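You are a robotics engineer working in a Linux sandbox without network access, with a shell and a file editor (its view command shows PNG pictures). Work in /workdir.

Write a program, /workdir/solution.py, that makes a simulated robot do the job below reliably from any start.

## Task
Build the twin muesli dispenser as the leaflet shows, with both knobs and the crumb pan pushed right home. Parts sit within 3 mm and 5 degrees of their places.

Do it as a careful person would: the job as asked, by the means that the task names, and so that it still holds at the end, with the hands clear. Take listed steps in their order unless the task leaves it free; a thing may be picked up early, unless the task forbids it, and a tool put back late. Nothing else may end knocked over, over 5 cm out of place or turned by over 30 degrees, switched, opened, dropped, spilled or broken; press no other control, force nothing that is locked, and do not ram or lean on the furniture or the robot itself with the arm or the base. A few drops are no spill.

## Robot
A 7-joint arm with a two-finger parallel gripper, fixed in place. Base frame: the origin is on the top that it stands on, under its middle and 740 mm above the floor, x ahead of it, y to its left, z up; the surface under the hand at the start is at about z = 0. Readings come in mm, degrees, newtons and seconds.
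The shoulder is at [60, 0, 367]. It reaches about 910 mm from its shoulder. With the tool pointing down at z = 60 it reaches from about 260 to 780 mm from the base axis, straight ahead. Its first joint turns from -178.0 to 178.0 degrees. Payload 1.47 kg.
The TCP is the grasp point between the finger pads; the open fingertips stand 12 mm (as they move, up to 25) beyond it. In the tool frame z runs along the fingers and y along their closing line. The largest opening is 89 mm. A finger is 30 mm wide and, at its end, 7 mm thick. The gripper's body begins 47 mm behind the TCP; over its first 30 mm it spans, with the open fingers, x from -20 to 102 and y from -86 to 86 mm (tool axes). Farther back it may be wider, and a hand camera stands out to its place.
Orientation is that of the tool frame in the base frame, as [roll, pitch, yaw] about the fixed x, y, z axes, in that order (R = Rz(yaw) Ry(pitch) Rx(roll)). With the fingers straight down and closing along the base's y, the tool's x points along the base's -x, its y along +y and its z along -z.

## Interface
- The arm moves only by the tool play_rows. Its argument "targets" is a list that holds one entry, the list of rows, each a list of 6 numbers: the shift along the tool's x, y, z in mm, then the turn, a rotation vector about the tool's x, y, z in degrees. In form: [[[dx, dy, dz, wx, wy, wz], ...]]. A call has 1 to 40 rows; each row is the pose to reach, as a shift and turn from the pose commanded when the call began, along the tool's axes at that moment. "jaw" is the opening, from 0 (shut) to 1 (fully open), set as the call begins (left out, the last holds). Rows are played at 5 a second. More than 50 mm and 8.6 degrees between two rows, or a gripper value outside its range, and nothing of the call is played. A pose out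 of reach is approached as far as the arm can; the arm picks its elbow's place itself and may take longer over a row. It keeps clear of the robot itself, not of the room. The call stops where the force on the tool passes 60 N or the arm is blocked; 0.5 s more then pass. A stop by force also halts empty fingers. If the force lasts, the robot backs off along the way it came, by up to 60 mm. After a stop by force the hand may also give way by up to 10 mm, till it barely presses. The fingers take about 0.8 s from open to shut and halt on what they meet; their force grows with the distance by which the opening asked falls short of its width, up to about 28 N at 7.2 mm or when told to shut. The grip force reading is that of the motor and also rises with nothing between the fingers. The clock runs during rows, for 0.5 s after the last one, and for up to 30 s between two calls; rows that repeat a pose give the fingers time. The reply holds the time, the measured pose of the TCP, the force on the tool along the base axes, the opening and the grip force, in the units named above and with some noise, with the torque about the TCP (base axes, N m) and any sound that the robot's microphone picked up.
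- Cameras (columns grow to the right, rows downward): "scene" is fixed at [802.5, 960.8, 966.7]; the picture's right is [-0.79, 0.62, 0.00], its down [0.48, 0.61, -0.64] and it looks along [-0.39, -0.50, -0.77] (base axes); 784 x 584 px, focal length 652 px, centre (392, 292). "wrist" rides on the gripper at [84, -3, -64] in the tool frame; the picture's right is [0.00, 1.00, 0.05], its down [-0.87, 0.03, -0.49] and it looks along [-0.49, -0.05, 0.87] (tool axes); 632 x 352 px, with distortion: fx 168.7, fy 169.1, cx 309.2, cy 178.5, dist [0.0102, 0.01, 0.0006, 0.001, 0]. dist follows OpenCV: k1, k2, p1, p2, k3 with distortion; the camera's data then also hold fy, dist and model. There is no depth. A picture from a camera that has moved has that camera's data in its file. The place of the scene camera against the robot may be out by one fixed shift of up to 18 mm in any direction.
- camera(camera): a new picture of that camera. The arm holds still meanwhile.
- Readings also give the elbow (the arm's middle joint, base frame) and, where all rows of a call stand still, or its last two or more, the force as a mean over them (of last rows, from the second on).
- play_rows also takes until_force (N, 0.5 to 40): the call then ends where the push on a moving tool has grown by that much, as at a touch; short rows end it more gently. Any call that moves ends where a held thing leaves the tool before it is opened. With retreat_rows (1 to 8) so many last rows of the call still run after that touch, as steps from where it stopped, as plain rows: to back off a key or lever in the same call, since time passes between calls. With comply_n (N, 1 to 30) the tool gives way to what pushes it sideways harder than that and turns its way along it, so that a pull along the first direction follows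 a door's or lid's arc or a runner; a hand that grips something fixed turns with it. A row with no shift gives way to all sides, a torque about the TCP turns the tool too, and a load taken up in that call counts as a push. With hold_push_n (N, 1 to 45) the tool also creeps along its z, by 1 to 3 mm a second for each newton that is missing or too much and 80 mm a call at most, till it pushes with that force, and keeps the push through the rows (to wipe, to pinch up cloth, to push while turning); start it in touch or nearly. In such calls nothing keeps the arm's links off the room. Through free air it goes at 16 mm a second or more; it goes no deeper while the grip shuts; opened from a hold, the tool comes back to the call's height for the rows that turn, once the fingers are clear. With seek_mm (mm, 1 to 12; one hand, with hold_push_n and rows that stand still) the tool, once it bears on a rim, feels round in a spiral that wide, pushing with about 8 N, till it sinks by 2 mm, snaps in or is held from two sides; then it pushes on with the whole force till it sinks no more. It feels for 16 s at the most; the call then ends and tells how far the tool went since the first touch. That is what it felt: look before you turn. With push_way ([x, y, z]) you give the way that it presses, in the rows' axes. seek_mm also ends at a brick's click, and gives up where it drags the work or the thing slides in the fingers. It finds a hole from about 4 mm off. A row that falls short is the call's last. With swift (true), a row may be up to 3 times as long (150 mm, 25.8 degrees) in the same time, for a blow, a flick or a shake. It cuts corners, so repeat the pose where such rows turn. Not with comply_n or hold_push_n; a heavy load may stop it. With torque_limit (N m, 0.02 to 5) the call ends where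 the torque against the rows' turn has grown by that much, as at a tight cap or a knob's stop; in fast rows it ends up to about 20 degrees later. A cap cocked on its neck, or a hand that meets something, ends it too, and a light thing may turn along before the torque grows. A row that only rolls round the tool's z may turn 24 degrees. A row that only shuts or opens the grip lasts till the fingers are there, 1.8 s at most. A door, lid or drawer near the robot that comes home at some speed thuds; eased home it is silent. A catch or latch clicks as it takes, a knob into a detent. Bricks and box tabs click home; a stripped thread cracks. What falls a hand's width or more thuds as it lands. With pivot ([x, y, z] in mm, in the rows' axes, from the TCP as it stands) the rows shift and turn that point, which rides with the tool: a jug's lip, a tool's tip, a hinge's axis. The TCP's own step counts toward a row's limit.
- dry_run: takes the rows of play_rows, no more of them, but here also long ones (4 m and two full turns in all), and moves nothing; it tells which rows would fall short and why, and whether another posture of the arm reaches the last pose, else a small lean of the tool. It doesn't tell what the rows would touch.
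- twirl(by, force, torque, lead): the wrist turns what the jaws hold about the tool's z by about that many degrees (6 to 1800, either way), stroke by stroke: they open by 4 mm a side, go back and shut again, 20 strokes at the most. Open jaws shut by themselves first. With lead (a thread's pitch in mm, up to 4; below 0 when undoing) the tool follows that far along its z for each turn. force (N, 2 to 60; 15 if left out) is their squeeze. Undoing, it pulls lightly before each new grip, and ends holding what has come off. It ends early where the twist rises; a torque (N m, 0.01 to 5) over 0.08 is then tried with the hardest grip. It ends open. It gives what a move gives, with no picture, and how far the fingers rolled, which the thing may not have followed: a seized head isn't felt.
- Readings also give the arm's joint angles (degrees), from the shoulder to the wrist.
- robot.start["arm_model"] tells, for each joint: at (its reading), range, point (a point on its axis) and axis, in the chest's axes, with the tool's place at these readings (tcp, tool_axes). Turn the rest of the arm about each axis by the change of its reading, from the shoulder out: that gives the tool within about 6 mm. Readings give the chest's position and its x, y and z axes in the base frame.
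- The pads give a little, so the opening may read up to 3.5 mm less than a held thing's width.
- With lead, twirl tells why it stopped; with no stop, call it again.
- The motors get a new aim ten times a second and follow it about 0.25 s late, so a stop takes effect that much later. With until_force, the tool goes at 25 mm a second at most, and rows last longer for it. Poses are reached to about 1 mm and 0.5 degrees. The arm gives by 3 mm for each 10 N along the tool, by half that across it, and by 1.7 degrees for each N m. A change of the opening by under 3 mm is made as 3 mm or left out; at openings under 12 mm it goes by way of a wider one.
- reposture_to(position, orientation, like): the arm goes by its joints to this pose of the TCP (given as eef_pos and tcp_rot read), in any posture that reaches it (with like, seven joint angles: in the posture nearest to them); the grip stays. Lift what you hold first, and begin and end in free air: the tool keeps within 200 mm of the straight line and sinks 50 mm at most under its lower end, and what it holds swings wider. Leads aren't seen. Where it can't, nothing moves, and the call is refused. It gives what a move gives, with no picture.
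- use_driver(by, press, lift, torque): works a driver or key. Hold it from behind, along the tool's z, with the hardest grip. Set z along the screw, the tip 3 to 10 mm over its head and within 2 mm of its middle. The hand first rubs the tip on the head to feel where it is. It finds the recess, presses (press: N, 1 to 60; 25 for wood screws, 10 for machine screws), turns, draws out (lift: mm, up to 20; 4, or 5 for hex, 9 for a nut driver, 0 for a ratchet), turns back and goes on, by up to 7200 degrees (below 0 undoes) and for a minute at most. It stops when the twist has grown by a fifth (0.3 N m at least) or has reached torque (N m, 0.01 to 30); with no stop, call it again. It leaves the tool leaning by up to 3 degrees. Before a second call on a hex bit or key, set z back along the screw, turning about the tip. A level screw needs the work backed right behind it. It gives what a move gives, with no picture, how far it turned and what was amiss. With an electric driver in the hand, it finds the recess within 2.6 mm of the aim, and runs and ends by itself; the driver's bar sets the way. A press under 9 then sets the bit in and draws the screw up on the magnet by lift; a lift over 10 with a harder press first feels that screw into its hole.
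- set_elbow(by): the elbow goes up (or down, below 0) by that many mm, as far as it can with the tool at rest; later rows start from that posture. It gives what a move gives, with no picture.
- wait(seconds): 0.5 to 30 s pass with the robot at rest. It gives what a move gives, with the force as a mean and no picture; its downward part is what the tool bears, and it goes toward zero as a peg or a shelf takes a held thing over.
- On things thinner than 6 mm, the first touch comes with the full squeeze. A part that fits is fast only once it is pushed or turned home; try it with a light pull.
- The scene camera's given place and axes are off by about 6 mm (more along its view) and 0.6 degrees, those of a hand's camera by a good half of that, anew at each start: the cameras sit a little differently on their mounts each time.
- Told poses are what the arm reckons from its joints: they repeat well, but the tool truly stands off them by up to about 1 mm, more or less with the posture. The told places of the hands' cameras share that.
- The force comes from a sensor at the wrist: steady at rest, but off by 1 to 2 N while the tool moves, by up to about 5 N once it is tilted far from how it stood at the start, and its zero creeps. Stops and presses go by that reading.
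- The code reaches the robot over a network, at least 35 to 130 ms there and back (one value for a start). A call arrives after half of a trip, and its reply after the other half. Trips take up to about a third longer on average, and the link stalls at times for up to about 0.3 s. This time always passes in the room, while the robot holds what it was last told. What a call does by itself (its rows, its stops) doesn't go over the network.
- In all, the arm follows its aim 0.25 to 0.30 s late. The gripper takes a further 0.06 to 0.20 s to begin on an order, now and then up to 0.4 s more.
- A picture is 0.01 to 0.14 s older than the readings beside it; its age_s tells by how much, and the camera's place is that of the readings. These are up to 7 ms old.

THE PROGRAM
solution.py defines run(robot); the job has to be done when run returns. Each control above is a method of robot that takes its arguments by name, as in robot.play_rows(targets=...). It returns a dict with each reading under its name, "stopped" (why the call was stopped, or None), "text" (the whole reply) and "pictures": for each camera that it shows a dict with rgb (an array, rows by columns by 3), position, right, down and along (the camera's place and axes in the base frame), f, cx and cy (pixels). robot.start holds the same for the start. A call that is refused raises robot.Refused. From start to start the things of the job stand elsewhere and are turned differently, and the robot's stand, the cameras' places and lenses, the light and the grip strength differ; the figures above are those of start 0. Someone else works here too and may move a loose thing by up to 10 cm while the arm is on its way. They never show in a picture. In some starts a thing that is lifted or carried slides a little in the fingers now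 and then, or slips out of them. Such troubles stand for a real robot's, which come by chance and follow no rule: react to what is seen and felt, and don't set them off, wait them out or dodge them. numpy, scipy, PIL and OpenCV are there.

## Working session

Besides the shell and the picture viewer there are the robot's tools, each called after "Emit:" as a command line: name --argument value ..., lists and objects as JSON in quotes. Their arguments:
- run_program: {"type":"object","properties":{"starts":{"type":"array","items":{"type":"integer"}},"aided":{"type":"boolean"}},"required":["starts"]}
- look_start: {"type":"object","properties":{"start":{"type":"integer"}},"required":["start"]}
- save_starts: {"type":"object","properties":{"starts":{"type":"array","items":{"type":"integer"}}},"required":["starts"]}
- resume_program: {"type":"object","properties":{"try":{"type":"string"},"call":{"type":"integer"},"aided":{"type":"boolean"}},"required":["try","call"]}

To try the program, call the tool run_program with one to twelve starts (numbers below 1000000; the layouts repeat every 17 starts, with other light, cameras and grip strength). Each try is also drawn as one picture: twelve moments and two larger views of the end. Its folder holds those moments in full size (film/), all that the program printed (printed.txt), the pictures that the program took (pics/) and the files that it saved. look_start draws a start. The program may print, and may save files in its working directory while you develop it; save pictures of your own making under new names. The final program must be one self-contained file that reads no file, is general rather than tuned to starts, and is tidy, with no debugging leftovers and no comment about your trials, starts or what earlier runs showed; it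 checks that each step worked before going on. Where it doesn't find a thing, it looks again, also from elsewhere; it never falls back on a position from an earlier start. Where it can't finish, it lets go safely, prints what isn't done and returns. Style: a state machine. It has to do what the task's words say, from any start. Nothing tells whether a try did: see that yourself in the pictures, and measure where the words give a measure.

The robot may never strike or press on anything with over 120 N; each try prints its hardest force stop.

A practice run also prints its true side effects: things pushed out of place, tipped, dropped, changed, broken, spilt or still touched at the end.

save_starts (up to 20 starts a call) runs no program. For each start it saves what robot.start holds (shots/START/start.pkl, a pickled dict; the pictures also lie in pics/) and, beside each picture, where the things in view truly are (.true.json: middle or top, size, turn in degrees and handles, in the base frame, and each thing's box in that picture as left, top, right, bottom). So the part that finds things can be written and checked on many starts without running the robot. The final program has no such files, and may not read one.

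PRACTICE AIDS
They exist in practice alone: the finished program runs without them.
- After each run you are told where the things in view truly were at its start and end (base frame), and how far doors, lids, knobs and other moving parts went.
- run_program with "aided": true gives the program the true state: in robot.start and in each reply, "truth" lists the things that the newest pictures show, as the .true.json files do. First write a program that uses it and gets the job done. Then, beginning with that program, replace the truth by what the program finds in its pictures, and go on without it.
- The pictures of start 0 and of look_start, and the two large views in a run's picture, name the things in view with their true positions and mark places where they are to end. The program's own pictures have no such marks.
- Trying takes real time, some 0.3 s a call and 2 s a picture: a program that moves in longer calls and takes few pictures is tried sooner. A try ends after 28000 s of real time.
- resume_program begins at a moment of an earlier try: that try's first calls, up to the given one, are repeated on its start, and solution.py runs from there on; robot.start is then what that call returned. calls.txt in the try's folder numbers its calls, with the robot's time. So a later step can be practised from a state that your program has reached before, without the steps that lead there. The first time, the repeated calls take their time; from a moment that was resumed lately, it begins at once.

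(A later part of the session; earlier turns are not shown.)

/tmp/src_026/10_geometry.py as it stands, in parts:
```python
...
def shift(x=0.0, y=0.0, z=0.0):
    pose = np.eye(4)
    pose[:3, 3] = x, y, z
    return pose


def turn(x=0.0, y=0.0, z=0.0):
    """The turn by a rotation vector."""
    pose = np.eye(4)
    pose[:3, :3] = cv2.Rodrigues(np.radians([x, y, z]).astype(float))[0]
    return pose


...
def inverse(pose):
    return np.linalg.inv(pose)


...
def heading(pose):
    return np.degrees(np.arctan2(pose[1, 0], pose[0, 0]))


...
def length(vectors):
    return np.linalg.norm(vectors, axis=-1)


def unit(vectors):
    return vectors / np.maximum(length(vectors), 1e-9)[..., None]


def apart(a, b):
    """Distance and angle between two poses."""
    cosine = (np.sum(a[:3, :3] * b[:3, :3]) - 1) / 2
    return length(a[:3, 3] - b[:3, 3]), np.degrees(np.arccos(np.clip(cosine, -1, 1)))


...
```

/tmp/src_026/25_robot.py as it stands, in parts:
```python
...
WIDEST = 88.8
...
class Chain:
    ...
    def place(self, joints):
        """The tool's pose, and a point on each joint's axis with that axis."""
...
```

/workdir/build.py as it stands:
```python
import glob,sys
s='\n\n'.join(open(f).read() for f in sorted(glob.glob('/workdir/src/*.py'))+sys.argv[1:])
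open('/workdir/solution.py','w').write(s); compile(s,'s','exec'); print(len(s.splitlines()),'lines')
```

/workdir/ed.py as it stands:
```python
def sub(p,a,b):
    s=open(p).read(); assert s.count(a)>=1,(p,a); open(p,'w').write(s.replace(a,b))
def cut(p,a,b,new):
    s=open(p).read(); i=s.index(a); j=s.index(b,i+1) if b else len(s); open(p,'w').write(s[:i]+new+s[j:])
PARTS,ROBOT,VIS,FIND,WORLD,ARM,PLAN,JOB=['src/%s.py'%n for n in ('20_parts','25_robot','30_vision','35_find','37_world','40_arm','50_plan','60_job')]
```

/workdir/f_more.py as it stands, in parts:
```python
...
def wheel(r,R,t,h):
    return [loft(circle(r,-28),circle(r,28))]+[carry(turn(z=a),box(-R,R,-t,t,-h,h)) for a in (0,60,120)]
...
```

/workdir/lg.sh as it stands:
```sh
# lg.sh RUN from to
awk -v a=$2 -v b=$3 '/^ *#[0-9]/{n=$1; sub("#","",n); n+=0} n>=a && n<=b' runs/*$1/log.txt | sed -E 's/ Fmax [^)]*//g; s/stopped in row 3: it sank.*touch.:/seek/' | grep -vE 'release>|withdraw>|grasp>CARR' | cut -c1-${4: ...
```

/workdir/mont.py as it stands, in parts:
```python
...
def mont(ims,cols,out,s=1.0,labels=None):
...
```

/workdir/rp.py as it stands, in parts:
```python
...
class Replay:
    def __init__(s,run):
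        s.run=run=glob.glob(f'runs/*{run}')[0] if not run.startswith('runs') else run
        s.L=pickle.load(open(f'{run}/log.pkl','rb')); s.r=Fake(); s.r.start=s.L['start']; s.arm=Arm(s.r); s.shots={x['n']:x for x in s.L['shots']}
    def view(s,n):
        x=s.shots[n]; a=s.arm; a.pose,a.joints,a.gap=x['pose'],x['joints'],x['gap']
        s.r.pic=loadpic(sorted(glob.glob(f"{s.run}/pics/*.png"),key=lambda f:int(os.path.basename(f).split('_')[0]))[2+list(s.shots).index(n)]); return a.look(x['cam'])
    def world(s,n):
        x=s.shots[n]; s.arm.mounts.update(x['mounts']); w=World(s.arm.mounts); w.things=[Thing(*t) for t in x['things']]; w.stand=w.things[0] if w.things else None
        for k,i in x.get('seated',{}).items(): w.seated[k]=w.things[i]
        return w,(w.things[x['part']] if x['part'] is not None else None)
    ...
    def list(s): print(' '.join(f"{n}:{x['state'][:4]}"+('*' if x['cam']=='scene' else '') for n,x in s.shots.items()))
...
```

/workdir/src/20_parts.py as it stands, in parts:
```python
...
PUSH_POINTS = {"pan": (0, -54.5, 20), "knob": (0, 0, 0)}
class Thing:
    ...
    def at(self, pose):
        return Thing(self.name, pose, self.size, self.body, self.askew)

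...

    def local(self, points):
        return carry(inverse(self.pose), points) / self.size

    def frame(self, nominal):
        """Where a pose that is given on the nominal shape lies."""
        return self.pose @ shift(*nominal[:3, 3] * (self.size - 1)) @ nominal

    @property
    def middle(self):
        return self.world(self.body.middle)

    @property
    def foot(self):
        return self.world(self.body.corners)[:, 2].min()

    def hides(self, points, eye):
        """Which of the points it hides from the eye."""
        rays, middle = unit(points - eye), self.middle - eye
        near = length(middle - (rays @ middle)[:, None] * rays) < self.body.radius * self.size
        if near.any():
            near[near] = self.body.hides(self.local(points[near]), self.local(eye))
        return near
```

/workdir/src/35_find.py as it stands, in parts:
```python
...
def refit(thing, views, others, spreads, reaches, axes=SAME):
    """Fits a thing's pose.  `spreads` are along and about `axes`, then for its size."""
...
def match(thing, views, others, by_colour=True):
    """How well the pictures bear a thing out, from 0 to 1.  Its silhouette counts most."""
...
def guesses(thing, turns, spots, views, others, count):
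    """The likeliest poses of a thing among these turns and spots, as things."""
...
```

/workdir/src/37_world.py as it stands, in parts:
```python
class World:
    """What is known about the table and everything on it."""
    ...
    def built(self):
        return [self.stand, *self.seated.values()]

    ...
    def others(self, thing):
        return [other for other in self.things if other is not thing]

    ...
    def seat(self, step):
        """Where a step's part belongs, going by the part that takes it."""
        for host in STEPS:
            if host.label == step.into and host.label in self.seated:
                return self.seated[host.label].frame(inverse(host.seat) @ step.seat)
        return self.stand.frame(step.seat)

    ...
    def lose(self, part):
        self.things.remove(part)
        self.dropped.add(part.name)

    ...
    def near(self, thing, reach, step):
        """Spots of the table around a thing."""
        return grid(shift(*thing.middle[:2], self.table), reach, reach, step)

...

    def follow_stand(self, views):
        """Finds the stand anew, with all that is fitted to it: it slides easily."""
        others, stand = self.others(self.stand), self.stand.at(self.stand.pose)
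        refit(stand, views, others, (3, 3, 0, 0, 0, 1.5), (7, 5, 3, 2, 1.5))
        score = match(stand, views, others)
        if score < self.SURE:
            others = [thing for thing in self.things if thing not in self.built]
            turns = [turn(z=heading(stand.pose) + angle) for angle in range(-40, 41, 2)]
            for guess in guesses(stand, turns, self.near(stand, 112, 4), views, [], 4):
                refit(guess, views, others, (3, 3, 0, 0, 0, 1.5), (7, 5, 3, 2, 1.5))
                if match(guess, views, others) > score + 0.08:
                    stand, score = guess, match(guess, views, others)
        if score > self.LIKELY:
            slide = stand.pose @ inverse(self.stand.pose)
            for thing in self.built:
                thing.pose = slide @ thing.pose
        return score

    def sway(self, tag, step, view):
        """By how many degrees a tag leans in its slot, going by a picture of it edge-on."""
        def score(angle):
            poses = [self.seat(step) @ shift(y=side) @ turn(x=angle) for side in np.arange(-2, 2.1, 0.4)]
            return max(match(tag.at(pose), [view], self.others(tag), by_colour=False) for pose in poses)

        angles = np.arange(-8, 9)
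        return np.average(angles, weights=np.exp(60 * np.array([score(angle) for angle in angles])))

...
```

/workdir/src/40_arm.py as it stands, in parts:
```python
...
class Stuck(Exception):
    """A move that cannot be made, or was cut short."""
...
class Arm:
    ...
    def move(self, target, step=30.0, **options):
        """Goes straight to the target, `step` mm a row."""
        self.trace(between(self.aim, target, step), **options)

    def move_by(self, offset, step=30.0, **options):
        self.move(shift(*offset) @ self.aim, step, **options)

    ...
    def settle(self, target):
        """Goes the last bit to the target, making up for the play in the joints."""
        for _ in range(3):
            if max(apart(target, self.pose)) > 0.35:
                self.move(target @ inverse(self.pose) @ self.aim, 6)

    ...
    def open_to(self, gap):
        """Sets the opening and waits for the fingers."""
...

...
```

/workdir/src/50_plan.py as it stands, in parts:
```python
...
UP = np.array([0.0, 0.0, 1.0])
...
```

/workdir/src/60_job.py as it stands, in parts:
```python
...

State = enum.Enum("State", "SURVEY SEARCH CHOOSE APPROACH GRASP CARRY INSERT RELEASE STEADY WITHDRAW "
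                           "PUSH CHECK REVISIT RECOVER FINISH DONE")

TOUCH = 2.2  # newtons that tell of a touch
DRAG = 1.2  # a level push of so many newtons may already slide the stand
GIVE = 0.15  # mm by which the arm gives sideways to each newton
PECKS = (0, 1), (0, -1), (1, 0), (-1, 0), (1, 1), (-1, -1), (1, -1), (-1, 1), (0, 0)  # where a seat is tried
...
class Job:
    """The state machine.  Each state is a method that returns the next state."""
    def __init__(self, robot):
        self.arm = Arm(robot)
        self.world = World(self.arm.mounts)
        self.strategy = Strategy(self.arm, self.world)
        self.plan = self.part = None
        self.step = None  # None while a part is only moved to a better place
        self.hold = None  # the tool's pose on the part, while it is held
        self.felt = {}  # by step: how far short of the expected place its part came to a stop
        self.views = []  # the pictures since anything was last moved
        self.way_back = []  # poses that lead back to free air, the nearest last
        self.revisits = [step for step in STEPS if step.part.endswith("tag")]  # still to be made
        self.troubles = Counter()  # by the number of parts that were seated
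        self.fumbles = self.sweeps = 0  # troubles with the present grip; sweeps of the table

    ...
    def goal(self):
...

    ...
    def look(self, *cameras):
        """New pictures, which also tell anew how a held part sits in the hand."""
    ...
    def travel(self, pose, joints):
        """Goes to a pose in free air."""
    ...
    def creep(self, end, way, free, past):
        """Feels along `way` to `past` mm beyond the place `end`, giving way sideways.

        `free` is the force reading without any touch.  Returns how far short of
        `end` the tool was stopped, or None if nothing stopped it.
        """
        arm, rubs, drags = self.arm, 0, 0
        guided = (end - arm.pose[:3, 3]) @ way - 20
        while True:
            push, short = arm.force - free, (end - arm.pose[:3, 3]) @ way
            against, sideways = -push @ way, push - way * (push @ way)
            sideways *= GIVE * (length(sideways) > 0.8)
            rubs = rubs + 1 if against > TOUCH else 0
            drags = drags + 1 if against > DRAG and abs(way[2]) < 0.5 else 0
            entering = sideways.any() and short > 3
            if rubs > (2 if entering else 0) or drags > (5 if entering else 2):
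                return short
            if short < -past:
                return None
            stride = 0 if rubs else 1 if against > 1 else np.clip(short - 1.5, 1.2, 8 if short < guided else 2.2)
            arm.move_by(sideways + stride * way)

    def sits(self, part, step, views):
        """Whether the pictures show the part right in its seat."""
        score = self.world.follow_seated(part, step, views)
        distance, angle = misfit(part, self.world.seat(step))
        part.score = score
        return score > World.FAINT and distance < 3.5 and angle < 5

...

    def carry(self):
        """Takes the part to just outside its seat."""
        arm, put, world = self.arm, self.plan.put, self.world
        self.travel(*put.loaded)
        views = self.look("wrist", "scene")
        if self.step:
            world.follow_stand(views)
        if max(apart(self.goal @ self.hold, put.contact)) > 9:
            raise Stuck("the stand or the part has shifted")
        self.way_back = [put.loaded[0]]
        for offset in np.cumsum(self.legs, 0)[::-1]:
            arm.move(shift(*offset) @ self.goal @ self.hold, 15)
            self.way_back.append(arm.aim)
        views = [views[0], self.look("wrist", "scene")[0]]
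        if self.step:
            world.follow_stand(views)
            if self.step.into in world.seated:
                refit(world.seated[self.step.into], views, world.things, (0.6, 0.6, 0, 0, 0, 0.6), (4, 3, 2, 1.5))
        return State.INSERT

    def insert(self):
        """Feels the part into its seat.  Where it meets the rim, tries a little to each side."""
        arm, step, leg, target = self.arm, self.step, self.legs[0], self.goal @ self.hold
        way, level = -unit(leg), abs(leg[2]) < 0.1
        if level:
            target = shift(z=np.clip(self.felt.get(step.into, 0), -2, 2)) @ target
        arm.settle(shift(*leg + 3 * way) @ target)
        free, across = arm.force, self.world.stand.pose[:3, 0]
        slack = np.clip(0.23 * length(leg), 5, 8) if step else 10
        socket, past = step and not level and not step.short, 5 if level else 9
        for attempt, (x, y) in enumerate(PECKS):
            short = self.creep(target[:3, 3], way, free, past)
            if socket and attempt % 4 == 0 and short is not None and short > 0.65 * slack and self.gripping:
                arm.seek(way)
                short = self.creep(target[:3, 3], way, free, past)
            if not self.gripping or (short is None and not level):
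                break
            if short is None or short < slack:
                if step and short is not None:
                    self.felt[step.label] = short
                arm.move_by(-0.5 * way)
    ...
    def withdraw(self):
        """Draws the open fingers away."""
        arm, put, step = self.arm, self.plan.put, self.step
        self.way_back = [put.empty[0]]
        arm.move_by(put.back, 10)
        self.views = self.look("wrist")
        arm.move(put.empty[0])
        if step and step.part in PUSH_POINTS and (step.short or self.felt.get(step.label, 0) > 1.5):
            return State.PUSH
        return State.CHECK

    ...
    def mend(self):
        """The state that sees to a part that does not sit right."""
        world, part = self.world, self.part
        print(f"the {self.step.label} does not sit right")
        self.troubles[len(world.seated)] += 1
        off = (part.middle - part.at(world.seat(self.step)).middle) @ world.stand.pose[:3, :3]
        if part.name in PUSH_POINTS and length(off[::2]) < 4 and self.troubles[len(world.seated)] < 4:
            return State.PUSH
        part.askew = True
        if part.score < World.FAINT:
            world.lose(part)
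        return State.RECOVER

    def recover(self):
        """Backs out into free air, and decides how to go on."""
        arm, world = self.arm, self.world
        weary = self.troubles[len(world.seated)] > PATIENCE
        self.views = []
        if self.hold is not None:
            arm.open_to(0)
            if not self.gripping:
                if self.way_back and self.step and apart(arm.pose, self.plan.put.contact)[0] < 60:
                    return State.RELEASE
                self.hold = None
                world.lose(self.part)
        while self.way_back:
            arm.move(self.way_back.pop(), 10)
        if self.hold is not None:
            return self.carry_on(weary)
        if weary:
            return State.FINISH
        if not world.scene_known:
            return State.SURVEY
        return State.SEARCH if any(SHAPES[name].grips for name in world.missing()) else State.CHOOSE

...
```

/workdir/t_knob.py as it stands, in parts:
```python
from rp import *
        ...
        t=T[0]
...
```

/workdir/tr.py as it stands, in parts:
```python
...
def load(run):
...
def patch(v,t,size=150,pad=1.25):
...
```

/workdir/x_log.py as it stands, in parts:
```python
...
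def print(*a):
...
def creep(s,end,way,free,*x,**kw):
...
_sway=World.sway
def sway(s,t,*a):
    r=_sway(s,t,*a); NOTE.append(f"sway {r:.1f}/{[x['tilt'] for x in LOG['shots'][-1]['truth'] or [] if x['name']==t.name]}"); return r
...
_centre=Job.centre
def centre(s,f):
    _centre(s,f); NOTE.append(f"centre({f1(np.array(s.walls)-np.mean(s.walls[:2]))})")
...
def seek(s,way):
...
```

```bash
cd /workdir; export OMP_NUM_THREADS=1 OPENBLAS_NUM_THREADS=1; python3 t_knob.py 'runs/0[23][06]*'; grep -n "knob" runs/030_start66/log.txt | head; sh lg.sh 030_start66 0 9999 260 | sed -n '/== .* knob/,/== .* hopper/p' | head -60
```

```text
026_start37 528 pad y 2.8 lean 0 before 90 -0.2 0.7 held 90 believed 89.9 [0.2 0.  1.4] creeps 1 rubs 1
026_start37 577 pad y 3.1 lean 0 before 90 0.3 1.0 held 90 believed 89.8 [0.2 0.3 2.1] creeps 1 rubs 4
026_start40 442 pad y 2.9 lean 0 before 90 -0.3 1.2 held 90 believed 90.0 [-0.4 -0.5  0.6] creeps 1 rubs 1
026_start40 491 pad y 3.1 lean 0 before 90 0.2 0.1 held 90 believed 89.9 [0.4 0.5 0.5] creeps 1 rubs 1
026_start42 533 pad y 3.0 lean 0 before 90 -0.5 2.1 held 89 believed 89.8 [ 0.4 -0.8 -0.7] creeps 1 rubs 2
026_start42 579 pad y 2.3 lean 1 before 90 -0.8 1.4 held 89 believed 90.0 [ 0.3 -0.3  1.1] creeps 1 rubs 2
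026_start43 422 pad y 3.0 lean 0 before 90 -0.3 0.9 held 90 believed 90.0 [0.4 0.2 1. ] creeps 1 rubs 2
026_start43 469 pad y 2.5 lean 15 before 90 -0.4 1.2 held 90 believed 90.0 [-0.1 -1.   1. ] creeps 2 rubs 4
026_start44 443 pad y 2.1 lean 15 before 90 -0.4 1.2 held 90 believed 90.0 [ 0.3 -0.8  1.3] creeps 1 rubs 2
026_start44 491 pad y 2.3 lean 1 before 90 -0.0 0.9 held 89 believed 90.2 [-1.8  0.5 -0.7] creeps 3 rubs 11
026_start48 477 pad y 3.4 lean 0 before 90 0.5 0.8 held 90 believed 90.1 [-0.   0.7  0.3] creeps 1 rubs 1
026_start48 525 pad y 3.7 lean 0 before 90 0.9 0.5 held 90 believed 90.0 [-0.1  0.4  0.8] creeps 1 rubs 1
030_start52 503 pad y 1.3 lean 0 before 90 -0.7 0.6 held 90 believed 89.9 [-0.5  0.2  1.1] creeps 1 rubs 1
030_start52 550 pad y 1.2 lean 15 before 90 -0.0 0.4 held 90 believed 89.9 [-0.8 -0.4  0.6] creeps 1 rubs 1
030_start53 459 pad y -0.2 lean 0 before 90 1.6 0.5 held 90 believed 90.0 [-0.6 -0.4  0.1] creeps 1 rubs 2
030_start53 509 pad y -0.2 lean 0 before 90 0.4 0.9 held 90 believed 89.8 [-0.4  0.2  0.6] creeps 1 rubs 1
030_start56 530 pad y 0.3 lean 0 before 90 -0.6 0.9 held 90 believed 89.8 [-0.1 -0.4  0.9] creeps 1 rubs 2
030_start56 580 pad y -1.0 lean 15 before 90 -0.5 1.4 held 90 believed 90.0 [-0.3 -1.8  2. ] creeps 1 rubs 2
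030_start58 472 pad y -0.8 lean 15 before 90 0.0 0.8 held 90 believed 89.9 [-0.1  0.3  0.4] creeps 1 rubs 2
030_start58 520 pad y 0.3 lean 0 before 90 0.3 0.7 held 90 believed 90.1 [-0.4  0.2  0.3] creeps 1 rubs 1
030_start62 489 pad y 1.2 lean 0 before 90 -0.2 1.5 held 90 believed 90.0 [ 0.6 -0.6  1.4] creeps 1 rubs 2
030_start62 539 pad y -0.8 lean 15 before 90 -0.9 1.4 held 90 believed 89.9 [-0.5 -0.7  1.5] creeps 1 rubs 2
030_start66 519 pad y 0.6 lean 0 before 90 -0.1 1.6 held 87 believed 90.3 [ 0.5  0.7 -1.2] creeps 7 rubs 39
030_start66 768 pad y -0.6 lean 15 before 90 0.8 1.8 held 90 believed 90.0 [ 0.6 -0.4  1.2] creeps 1 rubs 3
030_start66 818 pad y 1.7 lean 0 before 90 -0.4 1.4 held 88 believed 89.8 [0.5 1.  0.5] creeps 1 rubs 6
70:#500 choose>APPR == right knob cost 29 w31 lean 0,0  cpu8
71:#510 approach>GRAS  knob[0.1,0,0.2|63] knob[-0.3,0.3,-0.4|68] knob[0,0.3,-0.1|53]
79:the right knob does not sit right
82:the right knob does not sit right
85:the right knob does not sit right
88:the right knob does not sit right
91:#745 search>CHOO wheel:3mm|49 knob:2mm|37 hopper:2mm|49 missing []  cpu26
92:#745 choose>APPR == left knob cost 39 w31 lean 15,15  cpu10
93:#758 approach>GRAS  knob[0.1,0.2,-0.2|51] knob[-0.2,0.3,-0.2|60] knob[-0.2,0.8,-0.1|56]
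100:#796 choose>APPR == right knob cost 54 w31 lean 0,0 
#500 choose>APPR == right knob cost 29 w31 lean 0,0  cpu8
#510 approach>GRAS  knob[0.1,0,0.2|63] knob[-0.3,0.3,-0.4|68] knob[0,0.3,-0.1|53]
#519 carry>INSE  held[0,0,0.4|42] stand[0.3,0.2,0|68] held[0,-0.2,0.3|47] stand[-0.1,0.9,0.1|73]
#595 insert>RELE off -1.2,-2,1.7 creep(44) creep(41) creep(34) creep(25) creep(20) creep(12) creep(2)
    #596 play_rows  {'heard': 'thud'} F [-0.5, -0.6, -0.1]
#625 push>CHEC  stand[6,35,7.9|49] creep(None)
the right knob does not sit right
#632 check>PUSH  stand[0,0.7,0|70] seated[-1.7,-3.3,0.7,0.1,0,-0.9|8] seated[0.1,-4.7,-2.2,-0.3,-15,-0.4|10]
#653 push>CHEC  stand[0,0.1,0|70] creep(None)
the right knob does not sit right
#660 check>PUSH  stand[0,0,0|71] seated[-0.1,-7.9,-2.2,1.4,15,-0.4|6] seated[-0.1,-3.3,-0.6,1.9,0,0.8|9]
#680 push>CHEC  stand[0,0,0|71] creep(None)
the right knob does not sit right
#687 check>PUSH  stand[-0.2,-0.1,0|71] seated[-1.2,-11,0,0.5,0,-0.9|8] seated[-0.5,-4.4,2,0.9,-0.1,-0.2|9]
#707 push>CHEC  stand[0,0,0|71] creep(None)
the right knob does not sit right
#714 check>RECO  stand[0.1,-0.1,0|71] seated[0.1,-8,-2.1,1.6,15,-0.3|10] seated[0.2,-5.2,-0.8,0.2,-15,-0.4|8]
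#714 recover>SEAR  
#745 search>CHOO wheel:3mm|49 knob:2mm|37 hopper:2mm|49 missing []  cpu26
#745 choose>APPR == left knob cost 39 w31 lean 15,15  cpu10
#758 approach>GRAS  knob[0.1,0.2,-0.2|51] knob[-0.2,0.3,-0.2|60] knob[-0.2,0.8,-0.1|56]
#768 carry>INSE  held[-0.2,-0.8,-0.7|42] stand[0.2,-0.2,-0.1|70] held[-0.2,-0.7,-1.1|45] stand[-0.1,0.5,0.1|71]
#790 insert>RELE off -0.8,2.6,0.7 creep(-2.8)
#796 check>CHOO  stand[-0.2,1.2,-0.4|71] seated[-0.4,0.1,-0.5,0.9,-0.1,0.7|56]
#796 choose>APPR == right knob cost 54 w31 lean 0,0 
#808 approach>GRAS  knob[0,-0.5,-0.2|68] knob[0.2,-0.6,-0.1|67] knob[-0.2,0.4,-0.2|60]
#818 carry>INSE  held[0,-1.1,-0.2|43] stand[0,-0.5,0.1|63] held[0,0.4,0|48] stand[-0.3,-0.2,0.1|60]
#844 insert>RELE off -0.4,5,2.5 creep(-4.7)
#850 check>CHOO  stand[0.1,3.3,0.6|71] seated[0.3,-0.1,-0.1,2.1,0,-0.3|57]
#850 choose>REVI  
#860 revisit>STEA  stand[-0.2,0.3,0.1|68]
#861 steady>WITH  sway -0.7/[0]
#866 check>CHOO  stand[-0.2,0,0|74] seated[0.2,0.5,-0.3,-0.2,0.1,-0.3|55]
#866 choose>REVI  
#878 revisit>STEA  stand[0.6,-0.2,0.1|66]
#879 steady>WITH  sway 1.1/[0]
#884 check>CHOO  stand[0,0,0|68] seated[0.2,0.5,0,0.7,-0.7,0.1|70]
#884 choose>APPR == right hopper cost 2 w3 lean 0,0 
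```

```bash
cd /workdir; export OMP_NUM_THREADS=1 OPENBLAS_NUM_THREADS=1; cat > t_pitch.py <<'E'
from rp import *
np.set_printoptions(precision=0,suppress=True,linewidth=200)
ims=[];lab=[]
for run in sorted(glob.glob(sys.argv[1]+'/log.pkl')):
    R=Replay(run[:-8]); ns=list(R.shots)
    for i,(n,x) in enumerate(R.shots.items()):
        if 'knob' not in (x['step'] or '') or x['part'] is None: continue
        if not(x['state']=='carry' and x['cam']=='scene' and (i+1==len(ns) or ns[i+1]>n+10)): continue
        w,p=R.world(n); T=[t for m in (n,n-1) if m in R.shots for t in R.shots[m]['truth'] or [] if 'knob' in t['name'] and length(p.middle-t['centre'])<15]
        if not T: continue
        t=T[0]; vs=[R.view(n-1),R.view(n)]; oth=w.others(p)
        side=unit(np.cross(p.pose[:3,1],UP)); A=np.arange(-6,4.1,1)
        def sc(a,v):
            return max(match(p.at(shift(*p.pose[:3,3]+dx*side+dy*p.pose[:3,1])@turn(*side*a)@shift(*-p.pose[:3,3])@p.pose),[v],oth,by_colour=False) for dx in(-1,-.5,0,.5,1) for dy in (0,))
        print(run[5:16],n,t['tilt'],round(float((t['centre']-p.middle)[2]),1),100*np.array([sc(a,vs[0]) for a in A]),100*np.array([sc(a,vs[1]) for a in A]))
        if len(sys.argv)>2:
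            for v in vs: ims.append(patch(v,p,260,1.1)); lab.append(run[14:16]+f' {n}')
if ims: mont(ims[-12:],4,'v/a.png',labels=lab[-12:])
E
python3 t_pitch.py 'runs/0[23][06]*' 1
```

```text
026_start37 528 90 1.4 [27. 28. 30. 30. 35. 37. 43. 49. 51. 45. 44.] [0. 0. 0. 0. 0. 0. 0. 0. 0. 0. 0.]
026_start37 577 90 2.1 [30. 28. 29. 29. 29. 29. 29. 32. 36. 35. 37.] [0. 0. 0. 0. 0. 0. 0. 0. 0. 0. 0.]
026_start40 442 90 0.6 [22. 23. 26. 26. 30. 35. 40. 50. 46. 43. 41.] [0. 0. 0. 0. 0. 0. 0. 0. 0. 0. 0.]
026_start40 491 90 0.5 [21. 23. 25. 27. 30. 34. 39. 49. 48. 44. 44.] [0. 0. 0. 0. 0. 0. 0. 0. 0. 0. 0.]
026_start42 533 89 -0.7 [35. 39. 42. 44. 45. 49. 50. 47. 40. 39. 39.] [8. 8. 8. 8. 8. 8. 8. 8. 8. 3. 0.]
026_start42 579 89 1.1 [31. 33. 38. 43. 45. 50. 54. 53. 48. 46. 45.] [20. 21. 20. 20. 23. 24. 24. 24. 24. 24. 24.]
026_start43 422 90 1.0 [28. 30. 33. 38. 43. 47. 54. 56. 52. 46. 47.] [0. 0. 0. 0. 0. 0. 0. 0. 0. 0. 0.]
026_start43 469 90 1.0 [24. 27. 29. 36. 41. 43. 49. 51. 46. 43. 46.] [0. 0. 0. 0. 0. 0. 0. 0. 0. 0. 0.]
026_start44 443 90 1.3 [28. 29. 31. 32. 34. 39. 42. 48. 49. 41. 42.] [32. 30. 29. 26. 32. 35. 33. 31. 35. 35. 34.]
026_start44 491 89 -0.7 [28. 30. 32. 33. 34. 37. 36. 37. 38. 39. 40.] [31. 30. 27. 27. 34. 43. 42. 45. 43. 38. 36.]
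026_start48 477 90 0.3 [26. 30. 32. 36. 39. 43. 50. 52. 48. 44. 45.] [0. 0. 0. 0. 0. 0. 0. 0. 0. 0. 0.]
026_start48 525 90 0.8 [51. 53. 54. 56. 56. 51. 50. 49. 47. 44. 40.] [0. 0. 0. 0. 0. 0. 0. 0. 0. 0. 0.]
030_start52 503 90 1.1 [23. 25. 26. 29. 31. 34. 38. 46. 50. 43. 44.] [ 9. 10. 12. 16. 20. 22. 25. 23. 21. 18. 18.]
030_start52 550 90 0.6 [25. 28. 29. 34. 37. 40. 46. 51. 47. 42. 44.] [27. 27. 27. 27. 27. 29. 27. 27. 22. 23. 23.]
030_start53 459 90 0.1 [33. 36. 42. 47. 50. 55. 59. 57. 54. 51. 53.] [15. 15. 13.  0.  0.  0.  0.  0.  0.  0.  0.]
030_start53 509 90 0.6 [32. 33. 39. 47. 47. 50. 55. 58. 57. 51. 51.] [0. 0. 0. 0. 0. 0. 0. 0. 0. 0. 0.]
030_start56 530 90 0.9 [29. 32. 36. 42. 46. 53. 57. 59. 55. 50. 50.] [14. 14. 14. 12. 17. 16. 16. 13.  6.  0.  0.]
030_start56 580 90 2.0 [30. 30. 34. 34. 35. 36. 40. 45. 47. 43. 42.] [0. 0. 0. 0. 0. 0. 0. 0. 0. 0. 0.]
030_start58 472 90 0.4 [28. 28. 28. 29. 33. 36. 37. 44. 46. 43. 41.] [0. 0. 0. 0. 0. 0. 0. 0. 0. 0. 0.]
030_start58 520 90 0.3 [24. 27. 29. 31. 36. 39. 44. 48. 50. 44. 45.] [21. 20. 22. 23. 23. 20. 13.  0.  0.  0.  0.]
030_start62 489 90 1.4 [18. 19. 18. 24. 27. 28. 29. 37. 43. 41. 40.] [8. 5. 0. 0. 0. 0. 0. 0. 0. 0. 0.]
030_start62 539 90 1.5 [28. 26. 26. 26. 25. 26. 29. 35. 39. 34. 33.] [0. 0. 0. 0. 0. 0. 0. 0. 0. 0. 0.]
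030_start66 519 87 -1.2 [39. 44. 52. 54. 55. 52. 49. 47. 45. 44. 47.] [0. 0. 0. 0. 0. 0. 0. 0. 0. 0. 0.]
030_start66 768 90 1.2 [39. 39. 40. 41. 42. 46. 46. 50. 49. 44. 41.] [11. 13. 13. 14. 12. 14. 13. 15. 15. 15. 14.]
030_start66 818 88 0.5 [43. 46. 47. 51. 53. 52. 53. 52. 52. 52. 51.] [0. 0. 0. 0. 0. 0. 0. 0. 0. 0. 0.]
```

View /workdir/v/a.png

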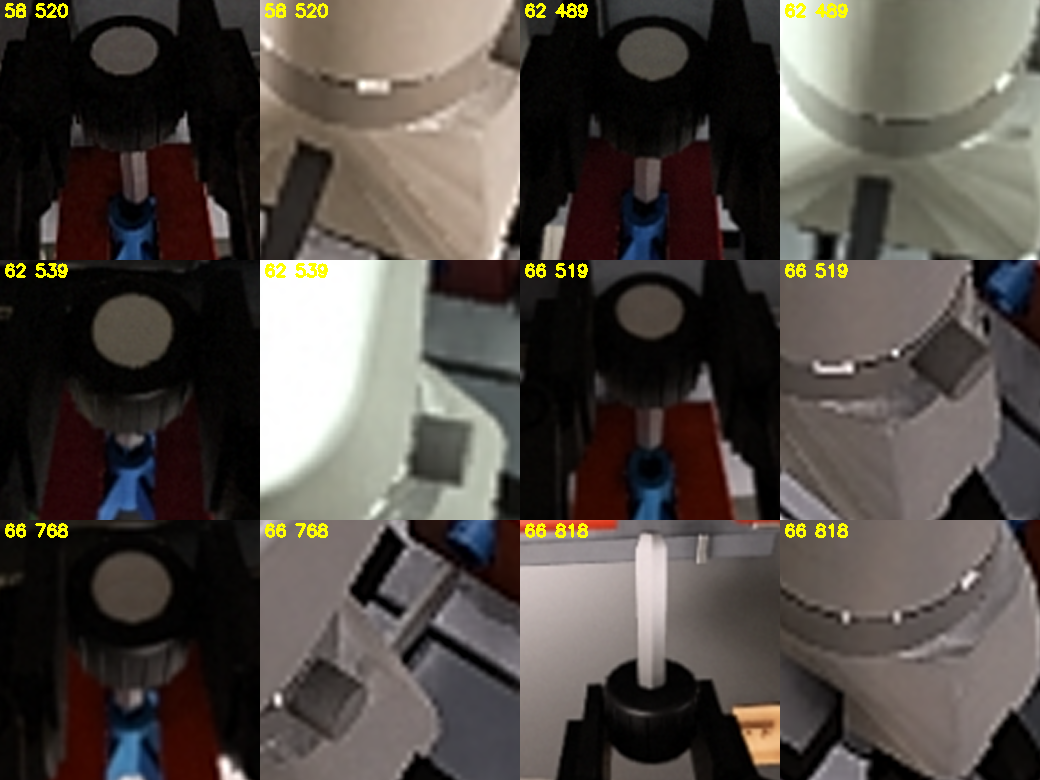

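```bash
cd /workdir; export OMP_NUM_THREADS=1 OPENBLAS_NUM_THREADS=1; cat > t2.py <<'E'
import pickle,glob,numpy as np,sys
for run in sorted(glob.glob('runs/0[23][06]*/log.pkl')):
    L=pickle.load(open(run,'rb'))
    for n,l,tr in L.get('creeps',[]):
        if l and ('knob' in l) and len(tr) and (n<600 or n>720):
            f=-tr[:,4]; print(run[5:16],n,f'x{tr[0,0]:.1f} z{tr[0,2]:.1f}>{tr[-1,2]:.1f}',' '.join(f'{y:.0f}:{a:.1f}' + (f'({x:.0f},{z:.0f})' if np.hypot(x,z)>.8 else '') for y,a,x,z in zip(tr[:,1],f,tr[:,3],tr[:,5]) if a>0.6), 'sd %.2f'%np.std(f[f<.6]) if (f<.6).any() else '')
E
python3 t2.py
```

```text
020_start3/ 476 x0.2 z-1.0>1.1 -46:0.9(-0,1) -43:1.1 -43:1.2 -42:2.0(-1,1) -41:1.8(-1,1) -40:1.9(1,1) -39:1.1(-0,1) -2:2.1(0,2) 3:2.2 sd 0.19
020_start3/ 520 x0.3 z-0.2>1.5 -26:1.5(-0,2) -24:0.7(-1,1) 1:1.7(-1,0) 2:1.8 3:1.9(-1,0) 4:1.9(-1,0) 5:1.8(-1,0) 6:1.5(1,1) sd 0.26
020_start3/ 537 x0.2 z-0.1>0.2 5:2.2 sd 0.04
020_start5/ 424 x-0.3 z0.2>3.2 -47:1.4(1,1) -46:1.0(-0,1) -44:2.4(0,2) -44:2.4(0,2) -43:0.8(1,2) 0:1.9(-0,1) 1:2.3(-1,1) sd 0.24
020_start7/ 351 x0.7 z0.6>1.3 2:1.2 2:2.9 sd 0.13
020_start7/ 386 x-0.4 z-0.6>0.2 -40:1.7(0,1) -39:2.6(1,1) -39:2.7(1,1) -39:2.7(1,1) sd 0.10
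020_start7/ 392 x-0.2 z-1.3>-1.4 -42:2.4(-1,3) -42:2.5(-0,3) 
020_start7/ 410 x-0.1 z1.2>1.7 2:2.0(-1,0) 2:3.6 sd 0.09
026_start37 548 x-0.2 z-0.2>0.4 1:0.6 1:2.3 sd 0.10
026_start37 598 x-0.3 z-1.3>1.2 -44:0.9 -42:1.4 -42:2.6(-2,2) -39:0.8 -36:0.8 -32:0.8 1:1.7(-0,1) 1:3.6(-0,1) sd 0.18
026_start40 464 x-0.4 z-1.0>0.0 3:0.8 3:3.0 sd 0.13
026_start40 512 x-0.2 z-0.2>0.6 1:2.3(0,1) sd 0.24
026_start42 554 x0.0 z-0.2>1.2 2:2.1(-0,1) 3:3.5(0,2) sd 0.15
026_start43 443 x0.2 z-0.3>1.0 1:1.8(-0,1) 2:4.6(-1,0) sd 0.09
026_start43 485 x-0.5 z0.1>2.0 -10:5.6(0,1) -10:5.3 sd 0.10
026_start43 500 x-0.4 z-1.4>-0.6 3:2.1(-1,1) 3:2.5(-0,1) sd 0.14
026_start44 463 x-0.0 z-0.1>-0.5 -45:0.6 -39:0.7 -0:1.1 1:0.7 2:2.3 sd 0.11
026_start44 500 x0.8 z0.0>1.1 -49:0.7 -48:3.6(-0,1) -48:3.0(-0,1) -48:2.9(-0,1) sd 0.15
026_start44 506 x-0.6 z-1.0>-0.1 -49:2.5 sd 0.00
026_start44 530 x-0.1 z1.6>2.4 -48:2.2(1,1) -48:2.6(1,1) -48:2.4(1,0) -47:2.2(1,0) -45:1.2(1,-0) -34:0.7 0:2.1 1:2.6(0,1) sd 0.32
026_start48 498 x0.2 z0.0>0.4 1:0.9 1:2.4(0,1) sd 0.14
026_start48 545 x0.1 z-0.9>-0.2 -44:0.9 -42:0.7 1:2.6 sd 0.29
030_start52 522 x0.2 z0.5>0.8 0:2.4 sd 0.14
030_start52 569 x0.3 z0.1>0.4 0:2.6(0,1) sd 0.18
030_start53 479 x0.2 z-0.0>1.0 0:1.6 1:3.5 sd 0.13
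030_start53 528 x0.1 z0.1>0.8 1:0.9 1:2.6 sd 0.08
030_start56 550 x-0.1 z0.3>0.5 -47:0.7 -43:0.6 -41:0.7 -38:0.6 -36:0.8 -34:0.7 -32:0.9 1:2.0 1:2.7 sd 0.08
030_start58 492 x-0.1 z-0.6>0.5 0:1.9 0:2.8 sd 0.11
030_start58 537 x-0.0 z-0.3>0.3 -0:2.4(-1,1) sd 0.16
030_start62 509 x-0.2 z0.8>1.6 1:1.6 1:4.4(-1,0) sd 0.17
030_start62 559 x0.4 z-0.1>-0.2 0:2.1 1:3.0(0,1) sd 0.20
030_start66 526 x-0.0 z0.0>0.6 -46:1.9 -45:1.9 -44:1.9 sd 0.06
030_start66 534 x0.8 z-1.6>-1.4 -44:2.1 -42:1.6 -41:1.9 sd 0.00
030_start66 544 x-0.4 z0.7>1.0 -40:2.0 -39:0.8 -37:1.7 -35:1.3 -34:1.6 sd 0.00
030_start66 558 x1.4 z0.2>0.3 -34:1.8 -33:1.6 -31:1.1 -31:1.7 -29:1.4 -29:1.1 -28:1.9 -27:1.6 -25:1.5 sd 0.00
030_start66 568 x-0.9 z-0.3>0.7 -25:1.9 -23:1.2 -22:1.9 -21:1.3 -20:1.9 sd 0.00
030_start66 579 x1.3 z-0.8>-1.0 -19:2.0 -18:1.9(1,0) -17:0.6 -15:1.9(1,0) -13:1.3 -12:1.9 sd 0.00
030_start66 594 x-2.0 z1.4>1.5 -13:1.1 -12:1.9 -12:2.0 -11:1.2 -10:1.9 -8:1.0 -5:1.5 -5:1.0 -5:2.0 -3:1.6 -2:1.8 
030_start66 789 x-0.5 z0.3>0.1 1:1.9 2:1.6(1,1) 3:1.3 sd 0.20
030_start66 843 x-0.1 z0.0>2.4 -44:0.9 -42:0.8(0,1) -40:2.2(-0,2) -40:2.2(0,2) -39:1.3(1,1) 3:2.0(0,1) 4:1.2(-0,1) 5:1.9(1,1) sd 0.16
```

```bash
cd /workdir; cp -r src /tmp/src_030; cat > /tmp/e.py <<'E'
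from ed import *
cut(WORLD,'    def follow_stand(','    def sway(','''    def follow_stand(self, views):
        """Finds the stand anew, with all that is fitted to it: it slides easily.

        A held part may block the wrist camera, so only the scene camera can tell that it is elsewhere.
        """
        def fitted(guess):
            riders = [thing.at(guess.pose @ inverse(self.stand.pose) @ thing.pose) for thing in self.built[1:]]
            refit(guess, views, loose + riders, (3, 3, 0, 0, 0, 1.5), (7, 5, 3, 2, 1.5))
            guess.score = max(match(guess, shown, loose + riders) for shown in (views, scenes))
            return guess

        loose = [thing for thing in self.things if thing not in self.built]
        scenes = [view for view in views if view.camera == "scene"]
        stand = fitted(self.stand.at(self.stand.pose))
        if scenes and stand.score < self.SURE:
            turns = [turn(z=heading(stand.pose) + angle) for angle in range(-40, 41, 2)]
            for guess in map(fitted, guesses(stand, turns, self.near(stand, 112, 4), scenes, [], 4)):
                if guess.score > max(stand.score, self.LIKELY) + 0.1:
                    stand = guess
        if stand.score > self.LIKELY:
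            slide = stand.pose @ inverse(self.stand.pose)
            for thing in self.built:
                thing.pose = slide @ thing.pose
        return stand.score

''')
sub(JOB,'''"SURVEY SEARCH CHOOSE APPROACH GRASP CARRY INSERT RELEASE STEADY WITHDRAW "
                           "PUSH CHECK''','''"SURVEY SEARCH CHOOSE APPROACH GRASP CARRY LOWER THREAD RELEASE STEADY "
                           "WITHDRAW PUSH CHECK''')
sub(JOB,'DRAG = 1.2 ','DRAG = 1.0 ')
sub(JOB,'''            drags = drags + 1 if against > DRAG and abs(way[2]) < 0.5 else 0
            entering = sideways.any() and short > 3
            if rubs > (2 if entering else 0) or drags > (5 if entering else 2):
                return short
            if short < -past:
                return None
            stride = 0 if rubs else 1 if against > 1 else np.clip(short - 1.5, 1.2, 8 if short < guided else 2.2)
            arm.move_by(sideways + stride * way)
''','''            drags = drags + 1 if against > DRAG and abs(way[2]) < 0.5 else min(2, drags / 2)
            entering = sideways.any() and short > 3
            if rubs > (2 if entering else 0) or drags > (5 if entering else 2):
                return short
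            if short < -past:
                return None
            stride = np.clip(short - 1.5, 1.2, 8 if short < guided else 2.2)
            arm.move_by(sideways + (0 if rubs else 1 if against > DRAG or drags > 0.4 else stride) * way)
''')
sub(JOB,'''    def sits(self''','''    def watch_stand(self, aim, planned):
        """Pictures that follow the stand.  Raises Stuck if the tool's pose `aim()` is then far off the planned one."""
        views = self.look("wrist", "scene")
        self.world.follow_stand(views)
        if max(apart(aim(), planned)) > 9:
            raise Stuck("the stand or the part has shifted")
        return views

    def sits(self''')
sub(JOB,'''    @property
    def legs(self):''','''    @property
    def target(self):
        """The tool's pose with the held part at its goal."""
        return self.goal @ self.hold

    @property
    def legs(self):''')
cut(JOB,'    def watch_stand(','    def sits(','''    def look_ahead(self):
        """A look at the held part and the stand, which must both still be about where the plan has them."""
        views = self.look("wrist", "scene")
        self.world.follow_stand(views)
        if max(apart(self.target, self.plan.put.contact)) > 9:
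            raise Stuck("the stand or the part has shifted")
        return views[0]

''')
cut(JOB,'    def carry(self):','    def centre(','''    def carry(self):
        """Takes the part to just outside its seat."""
        arm, step, world = self.arm, self.step, self.world
        self.travel(*self.plan.put.loaded)
        views, self.way_back = [self.look_ahead()], [arm.aim]
        for offset in np.cumsum(self.legs, 0)[::-1]:
            arm.move(shift(*offset) @ self.target, 15)
            self.way_back.append(arm.aim)
        views.append(self.look_ahead())
        if step:
            world.follow_stand(views)
            if step.into in world.seated:
                refit(world.seated[step.into], views, world.things, (0.6, 0.6, 0, 0, 0, 0.6), (4, 3, 2, 1.5))
        return State.THREAD if step and step.part == "knob" else State.LOWER

    def lower(self):
        """Feels the part down to its place.  Where it meets a rim, tries a little to each side."""
        arm, step, depth, target = self.arm, self.step, self.legs[0][2], self.target
        arm.settle(shift(z=max(depth - 3, 0.5)) @ target)
        free, slack = arm.force, np.clip(0.23 * depth, 5, 8) if step else 10
        for attempt, (x, y) in enumerate(PECKS):
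            short = self.creep(target[:3, 3], -UP, free, 9)
            if step and not step.short and attempt % 4 == 0 and (short or 0) > 0.65 * slack and self.gripping:
                arm.seek(-UP)
                short = self.creep(target[:3, 3], -UP, free, 9)
            if short is None or not self.gripping:
                break
            if short < slack:
                self.felt[self.part] = short
                arm.move_by(0.5 * UP)
                if step and step.part.endswith("tag"):
                    self.centre(free)
                return State.RELEASE
            arm.move_by(4 * UP)
            arm.settle(shift(*self.world.stand.pose[:3, :3] @ (1.5 * x, -1.5 * y, short + 3)) @ target)
        raise Stuck(f"the {self.part.name} does not go in")

    def thread(self):
        """Feels a knob's shaft into its wheel.  A miss slides the stand, so a look follows each try."""
        arm, world, short = self.arm, self.world, length(self.legs[0]) - 6
        rise = DROOP + np.clip(self.felt[world.seated[self.step.into]], -1.5, 2)
        free = None
        for x, z in [(0, 0), *PECKS]:
            axes, spread = world.stand.pose[:3, :3], 2.4 if short > 35 else 1.3
            arm.settle(shift(*axes @ (spread * x, -short - 3, spread * z + rise)) @ self.target)
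            free = arm.force if short > 35 else free
            self.creep(self.target[:3, 3], axes[:, 1], free, 5)
            arm.move_by(-0.5 * axes[:, 1])
            world.follow_stand(self.look("wrist", "scene"))
            short = self.felt[self.part] = (self.target - arm.pose)[:3, 3] @ axes[:, 1]
            if short < 8:
                return State.RELEASE
            arm.move_by(-3.5 * axes[:, 1])
        raise Stuck("the knob does not go in")

''')
sub(JOB,'''GIVE = 0.15''','''DROOP = 0.9  # mm by which the tip of a held knob hangs low
GIVE = 0.15''')
sub(JOB,"self.felt = {}  # by step: how far short of the expected place its part came to a stop","self.felt = {}  # by part: how far short of the expected place it came to a stop")
sub(JOB,"self.felt.get(step.label, 0) > 1.5","self.felt[self.part] > 1.5")
cut(JOB,'''        off = (part.middle - part.at(world.seat(self.step)).middle)''','    def recover(','''        off = (part.middle - part.at(world.seat(self.step)).middle) @ world.stand.pose[:3, :3]
        if part.score < World.FAINT:
            world.lose(part)
        elif part.name in PUSH_POINTS and length(off[::2]) < 4 and self.troubles[len(world.seated)] < 4:
            return State.PUSH
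        part.askew = True
        return State.RECOVER

''')
E
PYTHONPATH=. python3 /tmp/e.py && python3 build.py x_log.py; grep -n "felt" src/*.py
```

```text
2320 lines
src/60_job.py:26:        self.felt = {}  # by part: how far short of the expected place it came to a stop
src/60_job.py:308:                self.felt[self.part] = short
src/60_job.py:320:        rise = DROOP + np.clip(self.felt[world.seated[self.step.into]], -1.5, 2)
src/60_job.py:329:            short = self.felt[self.part] = (self.target - arm.pose)[:3, 3] @ axes[:, 1]
src/60_job.py:378:        if step and step.part in PUSH_POINTS and (step.short or self.felt[self.part] > 1.5):
```

```bash
cd /workdir; cat > /tmp/e.py <<'E'
from ed import *
sub(JOB,'''        rise = DROOP + np.clip(self.felt[world.seated[self.step.into]], -1.5, 2)
        free = None
''','''        free, rise = arm.force, DROOP + np.clip(self.felt.get(world.seated[self.step.into], 0), -1.5, 2)
''')
sub(JOB,'''            free = arm.force if short > 35 else free
''','')
E
PYTHONPATH=. python3 /tmp/e.py
cat > x_drop.py <<'E'
# ---- DEV: drop parts at the top of the lift
DROPS=dict(pan=.3,tag=.15,chute=.25,wheel=.25,knob=.25,hopper=.25,lid=.25); _done=set(); _grasp=Job.grasp; _rng=[]
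def grasp(s):
    r=_grasp(s); a=s.arm
    if not _rng: _rng.append(np.random.default_rng(int(a.robot.start['pictures']['scene']['rgb'].sum())))
    if s.step and s.step.label not in _done:
        _done.add(s.step.label)
        if _rng[0].random()<DROPS[s.part.name.split()[-1]]:
            a.open_to(min(WIDEST,a.gap+14)); a.open_to(0); print('DROP '+s.step.label); raise Stuck('dropped')
    return r
Job.grasp=grasp
E
grep -h -B3 -A3 "thud" runs/030_start56/log.txt runs/02[0-4]*/log.txt | cut -c1-170 | grep -i "thud" | head -20; python3 build.py x_log.py x_drop.py
```

```text
    #142 play_rows stopped in row 9: the held thing left the tool; the commanded pose is  {'heard': 'thud'} F [-0.2, 0.1, 0.7]
    #243 play_rows stopped in row 8: the held thing left the tool; the commanded pose is  {'heard': 'thud'} F [-0.2, -0.5, -0.5]
2331 lines
```

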